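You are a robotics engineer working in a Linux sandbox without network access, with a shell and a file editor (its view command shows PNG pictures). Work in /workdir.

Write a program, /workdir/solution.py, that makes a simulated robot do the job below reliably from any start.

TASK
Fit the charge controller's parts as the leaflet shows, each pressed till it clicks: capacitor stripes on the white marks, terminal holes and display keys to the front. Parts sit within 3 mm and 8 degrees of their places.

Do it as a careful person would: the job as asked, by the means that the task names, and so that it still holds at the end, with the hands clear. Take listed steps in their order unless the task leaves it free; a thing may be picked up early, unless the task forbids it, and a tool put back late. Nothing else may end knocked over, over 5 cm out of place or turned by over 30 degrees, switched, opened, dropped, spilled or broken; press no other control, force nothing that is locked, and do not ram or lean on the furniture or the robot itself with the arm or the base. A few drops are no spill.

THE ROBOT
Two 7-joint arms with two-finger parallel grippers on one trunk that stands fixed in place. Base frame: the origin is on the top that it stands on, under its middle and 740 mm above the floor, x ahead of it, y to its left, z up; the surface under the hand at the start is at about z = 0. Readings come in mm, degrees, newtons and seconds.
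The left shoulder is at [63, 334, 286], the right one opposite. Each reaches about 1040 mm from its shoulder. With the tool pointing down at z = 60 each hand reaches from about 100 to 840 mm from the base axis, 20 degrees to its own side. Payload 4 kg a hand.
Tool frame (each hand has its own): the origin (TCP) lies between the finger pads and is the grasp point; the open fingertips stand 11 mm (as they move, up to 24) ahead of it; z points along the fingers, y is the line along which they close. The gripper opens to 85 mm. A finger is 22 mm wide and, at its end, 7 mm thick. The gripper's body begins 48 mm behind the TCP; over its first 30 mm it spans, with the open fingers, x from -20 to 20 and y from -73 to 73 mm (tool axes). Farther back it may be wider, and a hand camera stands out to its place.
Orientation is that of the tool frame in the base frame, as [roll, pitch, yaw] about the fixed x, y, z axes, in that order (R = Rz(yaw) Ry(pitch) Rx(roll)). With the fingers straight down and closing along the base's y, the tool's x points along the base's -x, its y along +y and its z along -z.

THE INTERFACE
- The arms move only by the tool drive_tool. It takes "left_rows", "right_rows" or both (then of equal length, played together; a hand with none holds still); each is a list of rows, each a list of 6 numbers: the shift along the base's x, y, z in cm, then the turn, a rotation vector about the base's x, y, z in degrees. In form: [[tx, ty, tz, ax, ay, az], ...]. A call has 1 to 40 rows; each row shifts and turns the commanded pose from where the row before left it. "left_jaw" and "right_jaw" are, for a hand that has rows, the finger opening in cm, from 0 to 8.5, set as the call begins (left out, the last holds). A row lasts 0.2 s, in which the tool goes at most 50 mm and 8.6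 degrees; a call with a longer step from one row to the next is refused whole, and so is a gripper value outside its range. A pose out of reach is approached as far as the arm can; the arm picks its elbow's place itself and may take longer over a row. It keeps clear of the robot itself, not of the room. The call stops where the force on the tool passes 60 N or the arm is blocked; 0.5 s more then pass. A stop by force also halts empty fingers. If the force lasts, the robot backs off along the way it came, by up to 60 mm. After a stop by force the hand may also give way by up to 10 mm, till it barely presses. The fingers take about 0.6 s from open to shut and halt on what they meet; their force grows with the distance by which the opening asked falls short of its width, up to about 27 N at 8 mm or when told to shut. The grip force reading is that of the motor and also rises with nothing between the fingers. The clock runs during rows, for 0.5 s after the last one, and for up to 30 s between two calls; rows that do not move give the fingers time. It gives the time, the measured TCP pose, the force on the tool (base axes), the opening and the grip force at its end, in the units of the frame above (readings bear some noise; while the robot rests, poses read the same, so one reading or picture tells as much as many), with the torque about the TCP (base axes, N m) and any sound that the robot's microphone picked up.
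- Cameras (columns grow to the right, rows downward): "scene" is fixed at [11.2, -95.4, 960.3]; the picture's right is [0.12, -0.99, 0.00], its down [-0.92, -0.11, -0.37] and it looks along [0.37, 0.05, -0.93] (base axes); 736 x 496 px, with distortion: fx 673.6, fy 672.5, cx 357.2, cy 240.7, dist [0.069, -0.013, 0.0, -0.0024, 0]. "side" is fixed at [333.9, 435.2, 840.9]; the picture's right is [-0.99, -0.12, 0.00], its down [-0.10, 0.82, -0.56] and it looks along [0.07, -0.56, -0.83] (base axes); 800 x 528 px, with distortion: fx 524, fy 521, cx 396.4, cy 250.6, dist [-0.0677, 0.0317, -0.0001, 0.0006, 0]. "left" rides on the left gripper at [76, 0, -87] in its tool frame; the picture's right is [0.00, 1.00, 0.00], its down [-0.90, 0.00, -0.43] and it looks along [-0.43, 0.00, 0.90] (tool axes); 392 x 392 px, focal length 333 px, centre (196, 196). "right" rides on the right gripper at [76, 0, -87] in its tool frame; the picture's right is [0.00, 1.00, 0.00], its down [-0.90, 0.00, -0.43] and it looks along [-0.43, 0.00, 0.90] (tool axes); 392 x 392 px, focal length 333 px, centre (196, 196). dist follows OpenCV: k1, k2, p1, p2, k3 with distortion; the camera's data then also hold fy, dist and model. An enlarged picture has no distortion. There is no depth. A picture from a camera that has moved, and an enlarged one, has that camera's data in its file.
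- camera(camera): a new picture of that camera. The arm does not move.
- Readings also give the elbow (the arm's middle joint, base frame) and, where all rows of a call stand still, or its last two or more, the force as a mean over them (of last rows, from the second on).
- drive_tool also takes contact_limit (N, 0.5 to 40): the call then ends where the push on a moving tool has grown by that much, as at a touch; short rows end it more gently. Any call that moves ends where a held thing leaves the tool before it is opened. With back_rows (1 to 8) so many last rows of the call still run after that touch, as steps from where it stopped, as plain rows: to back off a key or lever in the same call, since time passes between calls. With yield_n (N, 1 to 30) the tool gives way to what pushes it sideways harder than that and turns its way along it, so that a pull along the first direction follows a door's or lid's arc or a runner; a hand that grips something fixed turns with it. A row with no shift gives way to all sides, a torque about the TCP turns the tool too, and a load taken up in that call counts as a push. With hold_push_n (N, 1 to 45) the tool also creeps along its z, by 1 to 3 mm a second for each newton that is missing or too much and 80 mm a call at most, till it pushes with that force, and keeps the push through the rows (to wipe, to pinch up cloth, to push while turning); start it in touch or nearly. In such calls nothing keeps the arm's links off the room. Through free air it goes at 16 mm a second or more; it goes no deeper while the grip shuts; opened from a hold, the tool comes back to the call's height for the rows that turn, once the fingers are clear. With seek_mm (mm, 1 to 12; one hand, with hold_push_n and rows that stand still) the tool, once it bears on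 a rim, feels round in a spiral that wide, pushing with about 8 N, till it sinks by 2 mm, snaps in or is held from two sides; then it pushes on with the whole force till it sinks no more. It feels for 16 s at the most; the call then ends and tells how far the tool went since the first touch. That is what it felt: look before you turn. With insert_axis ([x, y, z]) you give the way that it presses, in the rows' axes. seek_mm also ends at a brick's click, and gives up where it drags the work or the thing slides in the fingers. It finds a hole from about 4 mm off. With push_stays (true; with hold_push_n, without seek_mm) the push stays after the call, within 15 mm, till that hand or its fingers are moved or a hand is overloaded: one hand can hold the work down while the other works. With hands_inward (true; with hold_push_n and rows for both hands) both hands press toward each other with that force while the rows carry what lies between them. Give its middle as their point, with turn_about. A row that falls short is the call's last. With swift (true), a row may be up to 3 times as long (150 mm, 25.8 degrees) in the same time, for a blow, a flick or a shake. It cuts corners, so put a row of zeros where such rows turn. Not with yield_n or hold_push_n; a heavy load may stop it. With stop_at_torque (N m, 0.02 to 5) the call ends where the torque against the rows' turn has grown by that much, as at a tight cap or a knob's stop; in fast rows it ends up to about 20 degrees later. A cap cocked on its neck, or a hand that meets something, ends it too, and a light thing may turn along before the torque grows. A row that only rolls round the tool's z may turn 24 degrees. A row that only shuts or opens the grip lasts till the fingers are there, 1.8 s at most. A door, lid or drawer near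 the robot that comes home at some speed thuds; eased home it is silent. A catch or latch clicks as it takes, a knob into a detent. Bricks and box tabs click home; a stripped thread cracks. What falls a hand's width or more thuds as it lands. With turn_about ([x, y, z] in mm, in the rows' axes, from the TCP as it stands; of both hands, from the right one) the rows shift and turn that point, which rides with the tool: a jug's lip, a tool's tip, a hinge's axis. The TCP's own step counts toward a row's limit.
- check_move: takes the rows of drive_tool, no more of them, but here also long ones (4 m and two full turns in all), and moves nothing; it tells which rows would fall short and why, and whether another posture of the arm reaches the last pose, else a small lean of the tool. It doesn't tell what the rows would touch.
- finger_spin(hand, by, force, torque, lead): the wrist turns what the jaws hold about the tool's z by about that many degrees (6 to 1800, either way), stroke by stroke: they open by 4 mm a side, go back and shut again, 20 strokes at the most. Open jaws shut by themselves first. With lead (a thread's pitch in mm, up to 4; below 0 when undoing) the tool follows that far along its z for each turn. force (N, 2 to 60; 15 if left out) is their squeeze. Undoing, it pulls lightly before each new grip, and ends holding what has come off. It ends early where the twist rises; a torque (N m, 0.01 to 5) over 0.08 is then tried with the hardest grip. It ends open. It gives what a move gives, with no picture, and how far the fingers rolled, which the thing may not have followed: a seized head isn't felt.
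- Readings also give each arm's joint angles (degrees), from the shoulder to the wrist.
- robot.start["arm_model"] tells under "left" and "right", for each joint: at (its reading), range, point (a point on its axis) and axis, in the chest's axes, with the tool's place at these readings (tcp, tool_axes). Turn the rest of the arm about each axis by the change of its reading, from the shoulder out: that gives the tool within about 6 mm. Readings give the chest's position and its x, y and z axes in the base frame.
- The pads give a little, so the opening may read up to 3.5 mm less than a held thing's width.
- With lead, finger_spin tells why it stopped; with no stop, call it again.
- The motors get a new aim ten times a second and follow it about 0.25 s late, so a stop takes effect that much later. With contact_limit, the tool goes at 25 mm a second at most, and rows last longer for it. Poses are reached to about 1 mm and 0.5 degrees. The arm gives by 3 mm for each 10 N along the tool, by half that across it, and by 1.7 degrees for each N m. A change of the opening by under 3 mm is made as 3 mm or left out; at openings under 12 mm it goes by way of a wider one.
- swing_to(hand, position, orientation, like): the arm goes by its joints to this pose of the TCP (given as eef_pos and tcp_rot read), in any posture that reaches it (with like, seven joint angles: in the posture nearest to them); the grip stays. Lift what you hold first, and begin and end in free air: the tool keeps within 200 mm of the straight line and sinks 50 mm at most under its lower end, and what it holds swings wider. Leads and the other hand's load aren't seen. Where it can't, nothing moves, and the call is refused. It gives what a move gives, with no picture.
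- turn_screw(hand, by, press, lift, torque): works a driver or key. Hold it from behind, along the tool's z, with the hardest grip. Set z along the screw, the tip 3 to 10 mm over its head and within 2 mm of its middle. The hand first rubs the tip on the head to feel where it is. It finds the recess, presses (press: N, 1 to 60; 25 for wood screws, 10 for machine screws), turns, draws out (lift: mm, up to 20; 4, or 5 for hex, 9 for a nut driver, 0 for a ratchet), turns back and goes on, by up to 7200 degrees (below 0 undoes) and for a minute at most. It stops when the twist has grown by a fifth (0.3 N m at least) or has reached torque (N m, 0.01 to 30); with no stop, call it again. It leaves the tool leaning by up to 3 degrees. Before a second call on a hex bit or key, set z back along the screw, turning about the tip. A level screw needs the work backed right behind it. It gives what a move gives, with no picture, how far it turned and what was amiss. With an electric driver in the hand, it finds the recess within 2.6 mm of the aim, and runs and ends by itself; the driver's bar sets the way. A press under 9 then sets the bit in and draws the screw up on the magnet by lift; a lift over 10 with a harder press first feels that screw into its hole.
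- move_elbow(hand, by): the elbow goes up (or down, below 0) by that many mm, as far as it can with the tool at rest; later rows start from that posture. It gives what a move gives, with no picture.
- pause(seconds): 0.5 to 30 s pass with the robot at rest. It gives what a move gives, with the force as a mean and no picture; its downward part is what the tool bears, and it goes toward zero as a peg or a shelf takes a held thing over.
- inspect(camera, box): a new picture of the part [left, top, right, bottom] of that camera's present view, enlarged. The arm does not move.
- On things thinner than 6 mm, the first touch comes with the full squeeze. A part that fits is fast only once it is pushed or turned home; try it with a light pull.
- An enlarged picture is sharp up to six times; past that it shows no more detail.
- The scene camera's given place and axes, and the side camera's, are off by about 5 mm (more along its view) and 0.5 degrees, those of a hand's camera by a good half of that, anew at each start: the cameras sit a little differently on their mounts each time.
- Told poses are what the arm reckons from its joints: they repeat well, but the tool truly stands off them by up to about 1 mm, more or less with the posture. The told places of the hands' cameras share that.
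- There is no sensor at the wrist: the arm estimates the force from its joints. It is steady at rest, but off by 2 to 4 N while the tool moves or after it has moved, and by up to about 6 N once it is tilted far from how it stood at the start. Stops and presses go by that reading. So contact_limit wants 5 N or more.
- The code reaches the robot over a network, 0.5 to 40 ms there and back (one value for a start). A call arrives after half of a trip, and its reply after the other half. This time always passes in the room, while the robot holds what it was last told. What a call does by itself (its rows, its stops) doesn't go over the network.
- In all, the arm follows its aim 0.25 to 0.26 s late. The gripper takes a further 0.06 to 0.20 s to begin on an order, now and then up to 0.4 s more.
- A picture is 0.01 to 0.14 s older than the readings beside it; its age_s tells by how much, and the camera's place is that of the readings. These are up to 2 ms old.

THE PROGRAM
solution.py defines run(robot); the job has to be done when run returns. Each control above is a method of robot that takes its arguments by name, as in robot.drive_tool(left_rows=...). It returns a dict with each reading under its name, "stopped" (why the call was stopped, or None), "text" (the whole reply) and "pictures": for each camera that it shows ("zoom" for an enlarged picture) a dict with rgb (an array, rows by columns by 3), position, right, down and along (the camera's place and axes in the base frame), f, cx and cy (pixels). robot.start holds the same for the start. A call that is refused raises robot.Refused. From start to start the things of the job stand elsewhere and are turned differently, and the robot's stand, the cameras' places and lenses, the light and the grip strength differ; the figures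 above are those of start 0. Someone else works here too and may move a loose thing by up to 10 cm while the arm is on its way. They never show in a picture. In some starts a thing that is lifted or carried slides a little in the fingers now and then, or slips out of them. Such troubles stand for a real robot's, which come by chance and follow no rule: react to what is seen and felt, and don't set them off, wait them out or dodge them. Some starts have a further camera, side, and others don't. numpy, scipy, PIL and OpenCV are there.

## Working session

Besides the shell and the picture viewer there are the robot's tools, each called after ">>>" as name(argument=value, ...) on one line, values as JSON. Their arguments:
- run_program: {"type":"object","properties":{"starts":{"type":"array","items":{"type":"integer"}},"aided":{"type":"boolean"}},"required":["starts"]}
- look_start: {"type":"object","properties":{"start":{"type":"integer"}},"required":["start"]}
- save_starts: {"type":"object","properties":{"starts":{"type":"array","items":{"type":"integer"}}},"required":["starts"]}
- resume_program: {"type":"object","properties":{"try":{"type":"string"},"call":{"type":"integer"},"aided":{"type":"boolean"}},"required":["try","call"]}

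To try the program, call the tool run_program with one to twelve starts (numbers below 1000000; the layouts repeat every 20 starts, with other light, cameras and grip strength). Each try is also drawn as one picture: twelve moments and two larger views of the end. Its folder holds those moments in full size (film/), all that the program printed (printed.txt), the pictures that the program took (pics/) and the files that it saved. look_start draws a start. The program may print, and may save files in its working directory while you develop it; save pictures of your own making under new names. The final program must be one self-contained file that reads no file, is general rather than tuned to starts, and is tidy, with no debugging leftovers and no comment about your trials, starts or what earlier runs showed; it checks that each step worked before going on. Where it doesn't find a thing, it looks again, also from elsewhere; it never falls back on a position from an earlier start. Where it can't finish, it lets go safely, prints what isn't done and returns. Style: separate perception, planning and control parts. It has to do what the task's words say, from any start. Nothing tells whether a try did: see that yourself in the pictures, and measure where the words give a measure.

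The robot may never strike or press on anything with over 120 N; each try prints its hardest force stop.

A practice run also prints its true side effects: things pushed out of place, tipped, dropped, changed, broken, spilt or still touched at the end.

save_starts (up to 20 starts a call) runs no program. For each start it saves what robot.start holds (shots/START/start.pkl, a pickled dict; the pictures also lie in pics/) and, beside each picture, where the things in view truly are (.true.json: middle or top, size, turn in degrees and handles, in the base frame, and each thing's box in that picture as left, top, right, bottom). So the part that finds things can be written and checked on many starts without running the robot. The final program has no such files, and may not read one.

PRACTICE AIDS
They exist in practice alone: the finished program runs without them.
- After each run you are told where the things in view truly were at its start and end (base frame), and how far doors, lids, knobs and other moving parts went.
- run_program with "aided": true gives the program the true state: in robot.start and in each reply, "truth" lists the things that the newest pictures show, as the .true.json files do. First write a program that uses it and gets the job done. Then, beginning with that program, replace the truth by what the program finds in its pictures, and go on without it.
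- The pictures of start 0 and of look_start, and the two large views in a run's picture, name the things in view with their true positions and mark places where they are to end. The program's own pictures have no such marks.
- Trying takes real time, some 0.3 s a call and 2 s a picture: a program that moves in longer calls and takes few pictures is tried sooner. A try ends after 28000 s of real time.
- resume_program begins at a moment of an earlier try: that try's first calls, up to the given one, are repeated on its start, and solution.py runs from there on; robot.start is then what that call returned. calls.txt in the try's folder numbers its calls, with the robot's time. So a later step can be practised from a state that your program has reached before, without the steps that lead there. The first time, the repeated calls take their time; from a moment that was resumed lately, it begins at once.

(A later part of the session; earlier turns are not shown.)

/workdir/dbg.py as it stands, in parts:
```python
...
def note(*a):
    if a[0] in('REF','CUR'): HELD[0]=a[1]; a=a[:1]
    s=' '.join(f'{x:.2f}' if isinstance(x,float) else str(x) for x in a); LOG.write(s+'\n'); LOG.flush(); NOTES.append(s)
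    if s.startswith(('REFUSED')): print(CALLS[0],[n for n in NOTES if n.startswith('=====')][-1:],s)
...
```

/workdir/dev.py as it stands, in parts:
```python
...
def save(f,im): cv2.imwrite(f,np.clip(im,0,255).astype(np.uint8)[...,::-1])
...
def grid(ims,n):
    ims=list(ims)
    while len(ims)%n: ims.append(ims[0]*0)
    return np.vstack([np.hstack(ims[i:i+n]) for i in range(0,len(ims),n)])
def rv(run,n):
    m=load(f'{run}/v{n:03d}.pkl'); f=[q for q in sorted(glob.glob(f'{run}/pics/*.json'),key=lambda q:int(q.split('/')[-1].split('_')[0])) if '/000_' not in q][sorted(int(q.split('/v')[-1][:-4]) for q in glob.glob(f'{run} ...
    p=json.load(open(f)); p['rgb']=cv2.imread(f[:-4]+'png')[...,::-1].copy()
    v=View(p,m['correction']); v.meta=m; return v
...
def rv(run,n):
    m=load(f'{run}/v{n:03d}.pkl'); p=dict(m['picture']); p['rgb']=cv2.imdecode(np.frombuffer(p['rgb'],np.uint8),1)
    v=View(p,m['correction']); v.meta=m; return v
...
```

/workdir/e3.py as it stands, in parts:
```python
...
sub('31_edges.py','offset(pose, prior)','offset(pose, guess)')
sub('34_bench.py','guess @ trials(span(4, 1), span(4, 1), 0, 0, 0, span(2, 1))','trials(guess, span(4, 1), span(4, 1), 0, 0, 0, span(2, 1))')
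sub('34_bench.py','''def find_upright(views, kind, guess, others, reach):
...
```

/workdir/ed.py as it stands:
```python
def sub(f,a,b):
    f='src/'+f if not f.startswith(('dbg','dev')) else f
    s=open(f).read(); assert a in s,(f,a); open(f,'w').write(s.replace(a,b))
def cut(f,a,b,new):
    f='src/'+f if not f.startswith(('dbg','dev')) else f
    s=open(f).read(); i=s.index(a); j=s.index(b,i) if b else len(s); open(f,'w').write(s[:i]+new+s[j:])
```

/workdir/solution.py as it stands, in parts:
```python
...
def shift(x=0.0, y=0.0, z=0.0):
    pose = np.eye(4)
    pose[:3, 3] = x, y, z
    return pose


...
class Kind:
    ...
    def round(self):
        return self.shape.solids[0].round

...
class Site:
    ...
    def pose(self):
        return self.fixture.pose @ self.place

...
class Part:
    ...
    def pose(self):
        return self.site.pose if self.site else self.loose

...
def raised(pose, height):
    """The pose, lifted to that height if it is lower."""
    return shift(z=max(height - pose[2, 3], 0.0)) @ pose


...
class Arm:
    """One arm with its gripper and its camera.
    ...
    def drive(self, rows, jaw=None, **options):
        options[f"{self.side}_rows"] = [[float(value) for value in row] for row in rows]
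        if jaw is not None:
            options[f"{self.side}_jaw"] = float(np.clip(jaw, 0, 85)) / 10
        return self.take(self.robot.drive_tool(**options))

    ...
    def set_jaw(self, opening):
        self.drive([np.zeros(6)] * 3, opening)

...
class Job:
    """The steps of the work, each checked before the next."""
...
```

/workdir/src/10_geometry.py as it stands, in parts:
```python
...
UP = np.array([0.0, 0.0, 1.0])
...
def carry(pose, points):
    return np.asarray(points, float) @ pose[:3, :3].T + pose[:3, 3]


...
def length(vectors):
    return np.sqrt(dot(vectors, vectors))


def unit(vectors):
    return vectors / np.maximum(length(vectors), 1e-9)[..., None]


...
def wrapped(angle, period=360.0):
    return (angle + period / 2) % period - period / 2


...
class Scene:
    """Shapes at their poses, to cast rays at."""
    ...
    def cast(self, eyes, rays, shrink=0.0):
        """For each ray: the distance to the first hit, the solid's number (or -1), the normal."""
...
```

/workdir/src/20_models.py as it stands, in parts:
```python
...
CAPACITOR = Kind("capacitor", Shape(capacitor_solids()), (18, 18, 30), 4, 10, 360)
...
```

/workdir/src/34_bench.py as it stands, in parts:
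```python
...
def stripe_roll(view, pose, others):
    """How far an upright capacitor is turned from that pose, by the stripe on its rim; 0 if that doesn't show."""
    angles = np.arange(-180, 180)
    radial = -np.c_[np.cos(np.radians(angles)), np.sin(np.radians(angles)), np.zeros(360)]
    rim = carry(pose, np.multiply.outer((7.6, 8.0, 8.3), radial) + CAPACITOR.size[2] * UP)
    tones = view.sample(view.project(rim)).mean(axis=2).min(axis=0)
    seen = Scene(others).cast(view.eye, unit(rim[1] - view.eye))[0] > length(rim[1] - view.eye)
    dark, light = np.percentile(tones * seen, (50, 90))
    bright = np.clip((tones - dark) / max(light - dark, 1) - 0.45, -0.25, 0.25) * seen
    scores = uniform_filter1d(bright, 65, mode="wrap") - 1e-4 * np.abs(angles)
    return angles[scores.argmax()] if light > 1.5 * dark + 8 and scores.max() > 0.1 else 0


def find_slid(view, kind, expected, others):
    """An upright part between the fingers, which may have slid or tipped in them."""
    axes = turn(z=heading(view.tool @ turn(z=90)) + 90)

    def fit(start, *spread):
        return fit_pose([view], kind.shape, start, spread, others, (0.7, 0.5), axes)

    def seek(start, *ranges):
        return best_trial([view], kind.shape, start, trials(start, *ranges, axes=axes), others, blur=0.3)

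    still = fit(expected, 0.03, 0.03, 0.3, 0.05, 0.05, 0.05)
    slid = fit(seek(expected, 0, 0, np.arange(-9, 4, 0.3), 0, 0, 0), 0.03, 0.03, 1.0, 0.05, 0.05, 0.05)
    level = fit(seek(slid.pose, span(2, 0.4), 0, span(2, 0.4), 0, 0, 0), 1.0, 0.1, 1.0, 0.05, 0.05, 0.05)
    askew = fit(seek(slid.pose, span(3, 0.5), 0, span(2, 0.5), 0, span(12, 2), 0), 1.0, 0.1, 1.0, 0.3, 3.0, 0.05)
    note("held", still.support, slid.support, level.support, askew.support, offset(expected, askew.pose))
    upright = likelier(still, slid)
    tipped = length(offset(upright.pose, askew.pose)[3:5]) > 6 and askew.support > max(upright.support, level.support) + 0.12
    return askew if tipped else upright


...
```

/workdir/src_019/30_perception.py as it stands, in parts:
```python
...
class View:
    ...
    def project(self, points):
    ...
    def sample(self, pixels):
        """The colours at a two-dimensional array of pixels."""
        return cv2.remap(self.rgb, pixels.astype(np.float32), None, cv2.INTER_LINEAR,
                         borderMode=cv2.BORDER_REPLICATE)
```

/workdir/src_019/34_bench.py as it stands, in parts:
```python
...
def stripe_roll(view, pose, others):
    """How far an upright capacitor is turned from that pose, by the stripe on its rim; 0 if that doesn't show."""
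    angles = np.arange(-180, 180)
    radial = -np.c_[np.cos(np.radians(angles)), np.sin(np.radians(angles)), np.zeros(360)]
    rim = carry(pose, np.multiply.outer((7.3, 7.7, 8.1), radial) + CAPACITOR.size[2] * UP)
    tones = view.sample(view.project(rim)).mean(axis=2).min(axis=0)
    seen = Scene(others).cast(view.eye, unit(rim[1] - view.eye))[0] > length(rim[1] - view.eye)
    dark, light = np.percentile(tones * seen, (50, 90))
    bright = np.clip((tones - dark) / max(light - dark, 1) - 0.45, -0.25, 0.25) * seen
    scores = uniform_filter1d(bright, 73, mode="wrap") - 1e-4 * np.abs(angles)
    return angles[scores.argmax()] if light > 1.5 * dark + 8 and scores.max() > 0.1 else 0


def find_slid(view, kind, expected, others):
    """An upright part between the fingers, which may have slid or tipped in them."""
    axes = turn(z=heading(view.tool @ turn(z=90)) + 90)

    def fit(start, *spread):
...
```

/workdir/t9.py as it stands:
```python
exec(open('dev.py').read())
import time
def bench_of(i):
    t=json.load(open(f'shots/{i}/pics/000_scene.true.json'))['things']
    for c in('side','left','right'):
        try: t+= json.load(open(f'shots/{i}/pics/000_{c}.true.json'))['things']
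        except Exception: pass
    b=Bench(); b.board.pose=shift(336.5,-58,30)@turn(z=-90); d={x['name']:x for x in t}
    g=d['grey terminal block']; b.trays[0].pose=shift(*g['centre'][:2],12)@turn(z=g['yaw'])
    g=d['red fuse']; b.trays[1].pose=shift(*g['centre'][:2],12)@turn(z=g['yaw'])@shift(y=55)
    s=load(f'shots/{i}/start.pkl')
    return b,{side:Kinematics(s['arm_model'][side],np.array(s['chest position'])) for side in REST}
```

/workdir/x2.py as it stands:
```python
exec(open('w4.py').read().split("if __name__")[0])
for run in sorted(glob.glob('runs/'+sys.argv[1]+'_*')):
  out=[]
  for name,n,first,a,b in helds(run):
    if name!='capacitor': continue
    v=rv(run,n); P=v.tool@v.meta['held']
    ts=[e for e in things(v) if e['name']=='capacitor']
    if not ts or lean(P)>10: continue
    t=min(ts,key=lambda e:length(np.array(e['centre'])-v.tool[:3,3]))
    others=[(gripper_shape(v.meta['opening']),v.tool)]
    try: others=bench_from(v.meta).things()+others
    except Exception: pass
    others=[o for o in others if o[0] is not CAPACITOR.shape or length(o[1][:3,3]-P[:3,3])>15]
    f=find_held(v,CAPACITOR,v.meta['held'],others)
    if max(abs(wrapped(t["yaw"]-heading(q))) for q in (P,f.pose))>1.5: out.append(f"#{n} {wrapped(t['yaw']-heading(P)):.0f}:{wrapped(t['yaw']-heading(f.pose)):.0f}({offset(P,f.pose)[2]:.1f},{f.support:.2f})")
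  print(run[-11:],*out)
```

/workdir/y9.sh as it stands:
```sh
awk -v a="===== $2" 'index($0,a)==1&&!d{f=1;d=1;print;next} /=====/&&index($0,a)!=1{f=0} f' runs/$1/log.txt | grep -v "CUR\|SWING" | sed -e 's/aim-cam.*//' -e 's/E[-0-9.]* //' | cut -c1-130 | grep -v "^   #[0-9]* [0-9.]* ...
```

View /workdir/pics/a.png

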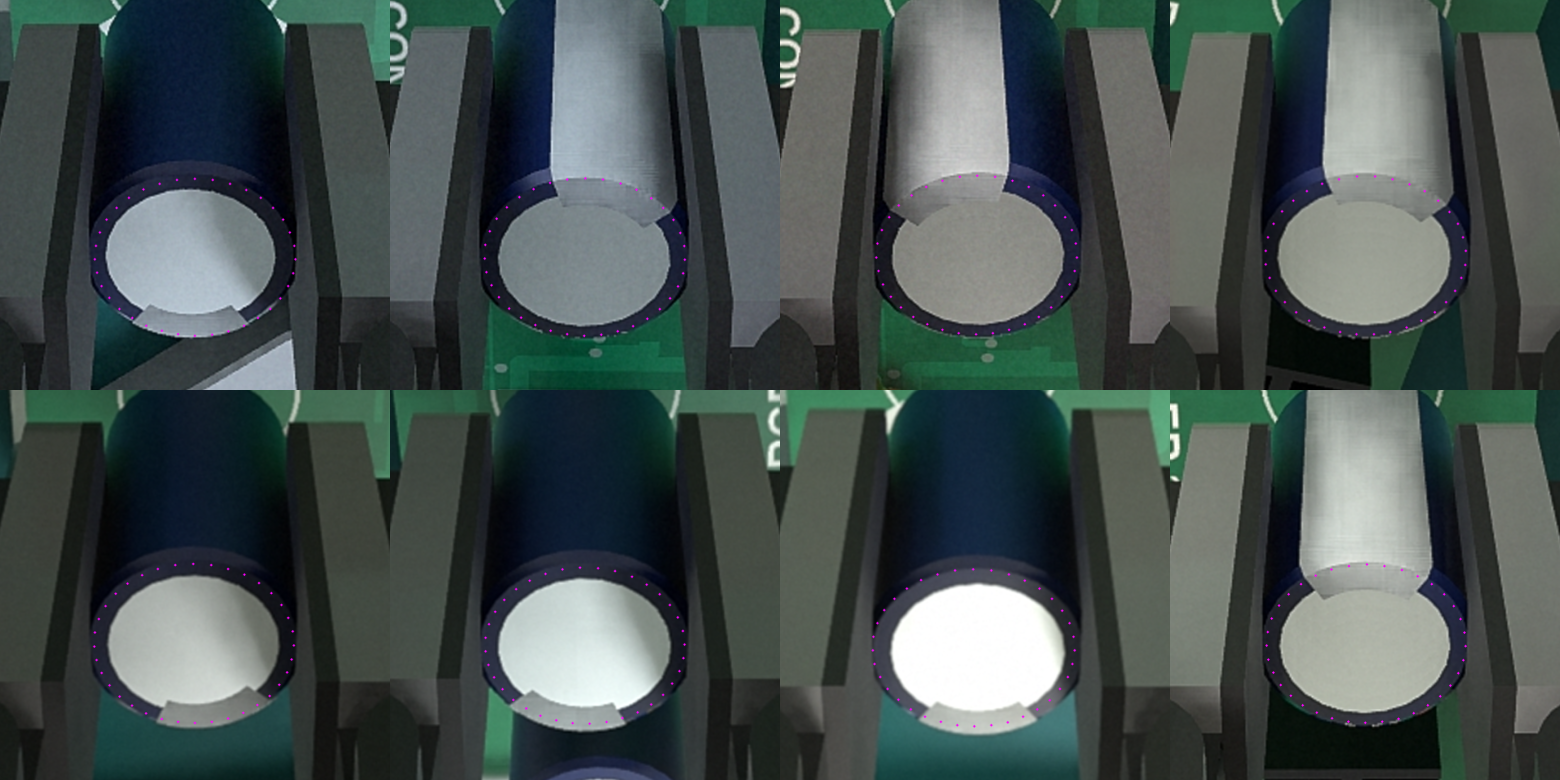

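```bash
cd /workdir && export OMP_NUM_THREADS=1 OPENBLAS_NUM_THREADS=1; python - <<'E'
from ed import *
cut('34_bench.py','    rim = carry(pose, np.multiply','def find_slid','''    rim = carry(pose, np.multiply.outer((7.3, 7.7, 8.1), radial) + CAPACITOR.size[2] * UP)
    tones = np.median(view.sample(view.project(rim)).mean(axis=2), axis=0)
    seen = Scene(others).cast(view.eye, unit(rim[1] - view.eye))[0] > length(rim[1] - view.eye)
    dark, light = np.percentile(tones * seen, (50, 90))
    bright = np.clip((tones - dark) / max(light - dark, 1) - 0.45, -0.25, 0.25) * seen
    scores = uniform_filter1d(bright, 69, mode="wrap") - 1e-4 * np.abs(angles)
    if light < 1.5 * dark + 8 or scores.max() < 0.1:
        return 0.0
    aside = wrapped(angles - angles[scores.argmax()])
    return angles[scores.argmax()] + aside[(bright > 0) & (np.abs(aside) < 45)].mean()


''')
E
python x2.py '01[579]' | grep "#"
```

```text
015_start27 #415 -18:0(0.4,0.73) #439 -12:1(0.1,0.79)
015_start34 #431 20:3(1.6,0.63) #437 20:4(0.0,0.63) #443 20:3(0.0,0.62) #449 20:3(-0.0,0.62) #455 20:3(-0.0,0.63) #461 20:3(0.0,0.63) #467 19:3(0.1,0.57) #473 19:3(0.0,0.62)
017_start57 #397 -11:1(0.3,0.65) #403 -14:-0(0.0,0.75) #410 -14:-0(-0.0,0.68) #416 -15:-1(0.0,0.73) #422 -15:-1(0.0,0.74) #428 -14:-0(0.0,0.73) #434 -15:-1(0.0,0.74) #441 -14:-1(-0.1,0.62) #447 -14:-1(0.1,0.74) #453 -14:-1(0.0,0.74) #459 -15:-1(0.0,0.74) #602 -2:-2(0.3,0.63)
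019_start58 #350 -5:-5(0.0,0.47)
019_start59 #571 1:4(0.6,0.73)
019_start60 #388 13:1(0.6,0.62)
```

```bash
cd /workdir && export OMP_NUM_THREADS=1 OPENBLAS_NUM_THREADS=1; python - <<'E'
from dev import *
ims=[]
for r in (58,59,61,62,63,64,65,67):
    run=f'runs/019_start{r}'; L=open(run+'/log.txt').read().split('\n')
    i=[k for k,l in enumerate(L) if l.startswith('===== menu')][0]; j=[k for k,l in enumerate(L) if k>i and l.startswith('at ')][0]
    v=rv(run,int(L[j-1].split()[0][1:])); ims.append(cv2.resize(v.rgb[90:330,76:316],(390,390),interpolation=cv2.INTER_CUBIC))
save('pics/a.png',grid(ims,4))
E
```

```text
(no output)
```

View /workdir/pics/a.png

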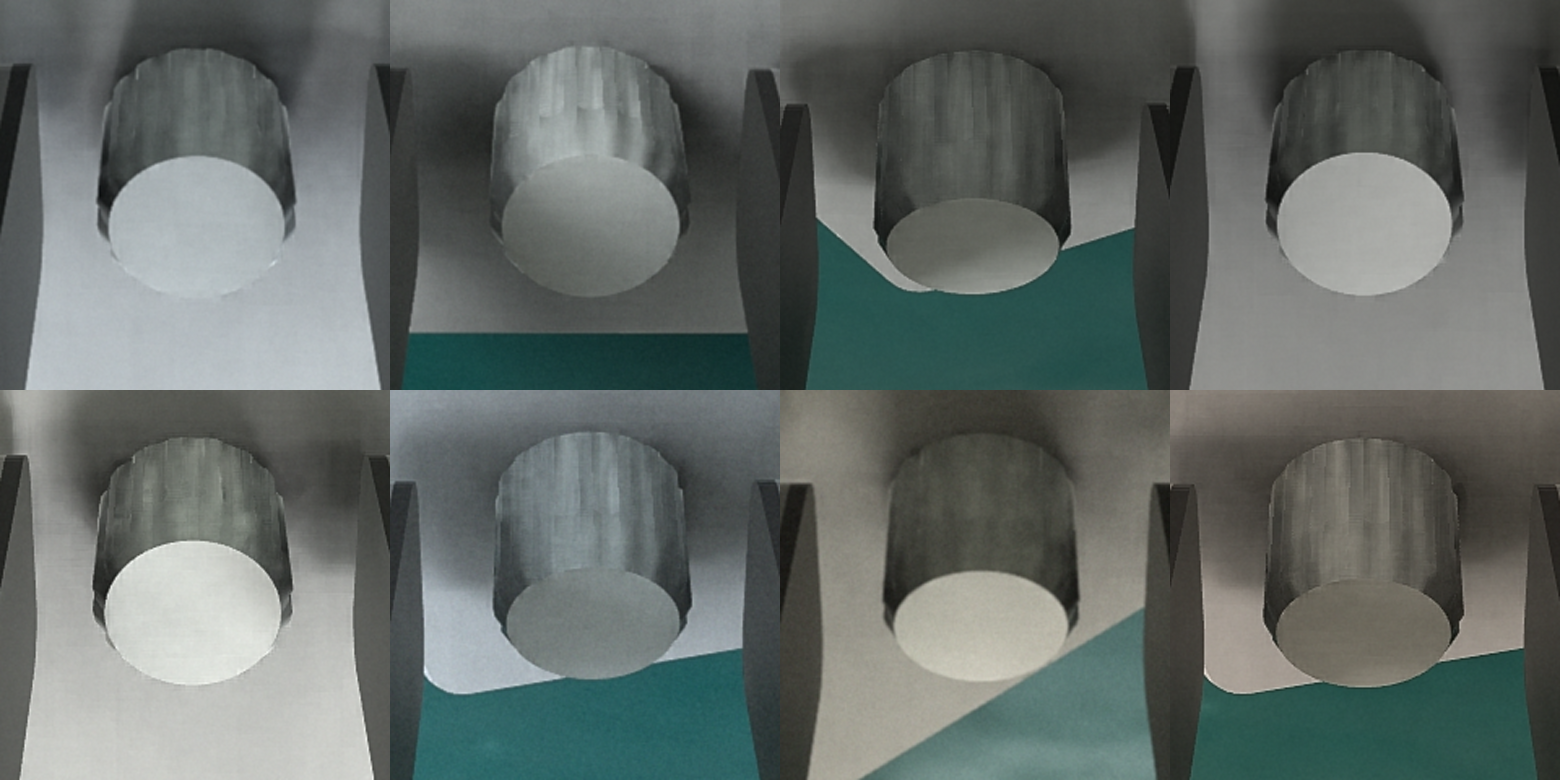

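```bash
cd /workdir && export OMP_NUM_THREADS=1 OPENBLAS_NUM_THREADS=1; grep -H -B1 "left the tool" runs/0{0,1}[0-9]_*/log.txt 2>/dev/null | grep -v "^--" | sed -e 's/runs\///; s/\/log.txt//; s/F\[.*op/op/; s/like.*stopped/stopped/; s/E[-0-9.]* //' | cut -c1-170 | grep "stopped" | head -30; timeout 500 python mock.py 5 2>&1 | tail -5
```

```text
All parts are fitted.
clicked 16 rim 0 calls 389
[]
```

```bash
cd /workdir && grep -H -B1 "TROUBLE it slipped" runs/0{0,1}[0-9]_*/log.txt 2>/dev/null | grep -v "^--\|TROUBLE" | sed -e 's/runs\///; s/\/log.txt//; s/F\[.*op /op /; s/like.*E\[[^]]*\]//; s/E[-0-9.]* //; s/\] \[[^]]*\]/]/' | cut -c1-150 | head -30
```

```text
015_start29-   #58 124.3 l [328.1, 202.0, 49.3] op 0.0/20.1  stopped in row 3 (left hand): the held thing left the tool; the commanded pose is now the
015_start29-   #215 423.3 r [310.1, -280.4, 124.4] op 0.0/20.6 SWING to [ 293.8 -139.2  126.4]  stopped (right hand): the held thing left the tool; th
015_start30-   #38 99.8 r [297.1, -68.5, 127.0] op 0.0/24.3 SWING to [294.9 -63.9 126.3]  stopped (right hand): the held thing left the tool; the comm
015_start32-   #229 381.3 l [330.9, 35.9, 125.7] op 0.0/30.3 SWING to [295.2  -6.2 125.6]  stopped (left hand): the held thing left the tool; the comm
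015_start5-   #450 775.4 l [380.1, 171.9, 126.0] op 0.0/24.9 SWING to [377.5 -13.1 125.4]  stopped (left hand): the held thing left the tool; the comm
017_start54-   #116 214.8 r [299.6, -352.4, 126.3] op 0.0/25.4  stopped in row 3 (right hand): the held thing left the tool; the commanded pose is now
017_start57-   #466 738.5 l [193.4, 27.0, 90.3] op 0.0/26.2 {'contact_limit': 15} stopped in row 1 (left hand): the held thing left the tool; the comm
017_start57-   #528 878.2 r [183.5, -53.5, 245.1] op 0.0/24.9  stopped in row 4 (right hand): the held thing left the tool; the commanded pose is now 
019_start59-   #443 775.0 r [413.5, -102.9, 126.5] op 0.0/21.8 SWING to [377.3 -44.8 126.7]  stopped (right hand): the held thing left the tool; the c
019_start59-   #498 909.9 r [432.8, -143.3, 126.5] op 0.0/21.7 SWING to [377.7 -43.8 126.7]  stopped (right hand): the held thing left the tool; the c
019_start66-   #61 140.8 l [338.5, 191.5, 48.9] op 0.0/21.0  stopped in row 3 (left hand): the held thing left the tool; the commanded pose is now the
```

```bash
cd /workdir && cat > inj.py <<'E'

RNG=[None]; PLAN=[None]; COUNT={}
_pick=Job.pick; _travel=Arm.travel; _move=Arm.move
def let_fall(arm,rise=0):
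    load=arm.load; arm.load=None; PLAN[0]=None; COUNT[load]=COUNT.get(load,0)+1
    note('INJECT',load.kind.name,arm.pose[:3,3]); print('inject',load.kind.name,np.round(arm.pose[:3,3]))
    arm.set_jaw(arm.opening+7)
    if rise: _move(arm,shift(z=rise)@arm.aim)
    arm.set_jaw(0); arm.load=load; arm.drive([np.zeros(6)])
def pick(self,arm,part,plan):
    if RNG[0] is None: RNG[0]=np.random.default_rng(int(abs(self.bench.trays[0].pose[0,3])*1000))
    r=RNG[0]; PLAN[0]=None
    if r.random()<RATE/(1+COUNT.get(part,0))**2: PLAN[0]=r.choice(['lift','up','swing'],p=[.15,.15,.7])
    _pick(self,arm,part,plan)
def move(self,*t,**o):
    if self.load and PLAN[0]=='lift':
        _move(self,shift(z=RNG[0].uniform(1,9))@self.aim); let_fall(self,35)
    return _move(self,*t,**o)
def travel(self,target,*later):
    if self.load and PLAN[0]=='up':
        _move(self,shift(z=RNG[0].uniform(15,70))@self.aim); let_fall(self,25)
    if self.load and PLAN[0]=='swing':
        _move(self,raised(self.aim,125)); f=min(RNG[0].uniform(0,1.15),1)
        _move(self,shift(*(target-self.aim)[:2,3]*f)@self.aim); let_fall(self)
    return _travel(self,target,*later)
Job.pick=pick; Arm.travel=travel; Arm.move=move
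RATE=0.25
E
cat src/*.py dbg.py inj.py > solution.py && python -c "import solution" && rm -f log.txt && du -sh runs && df -h /workdir | tail -1
```

```text
2.6G	runs
/dev/vda        252G  4.1G   78G   6% /
```

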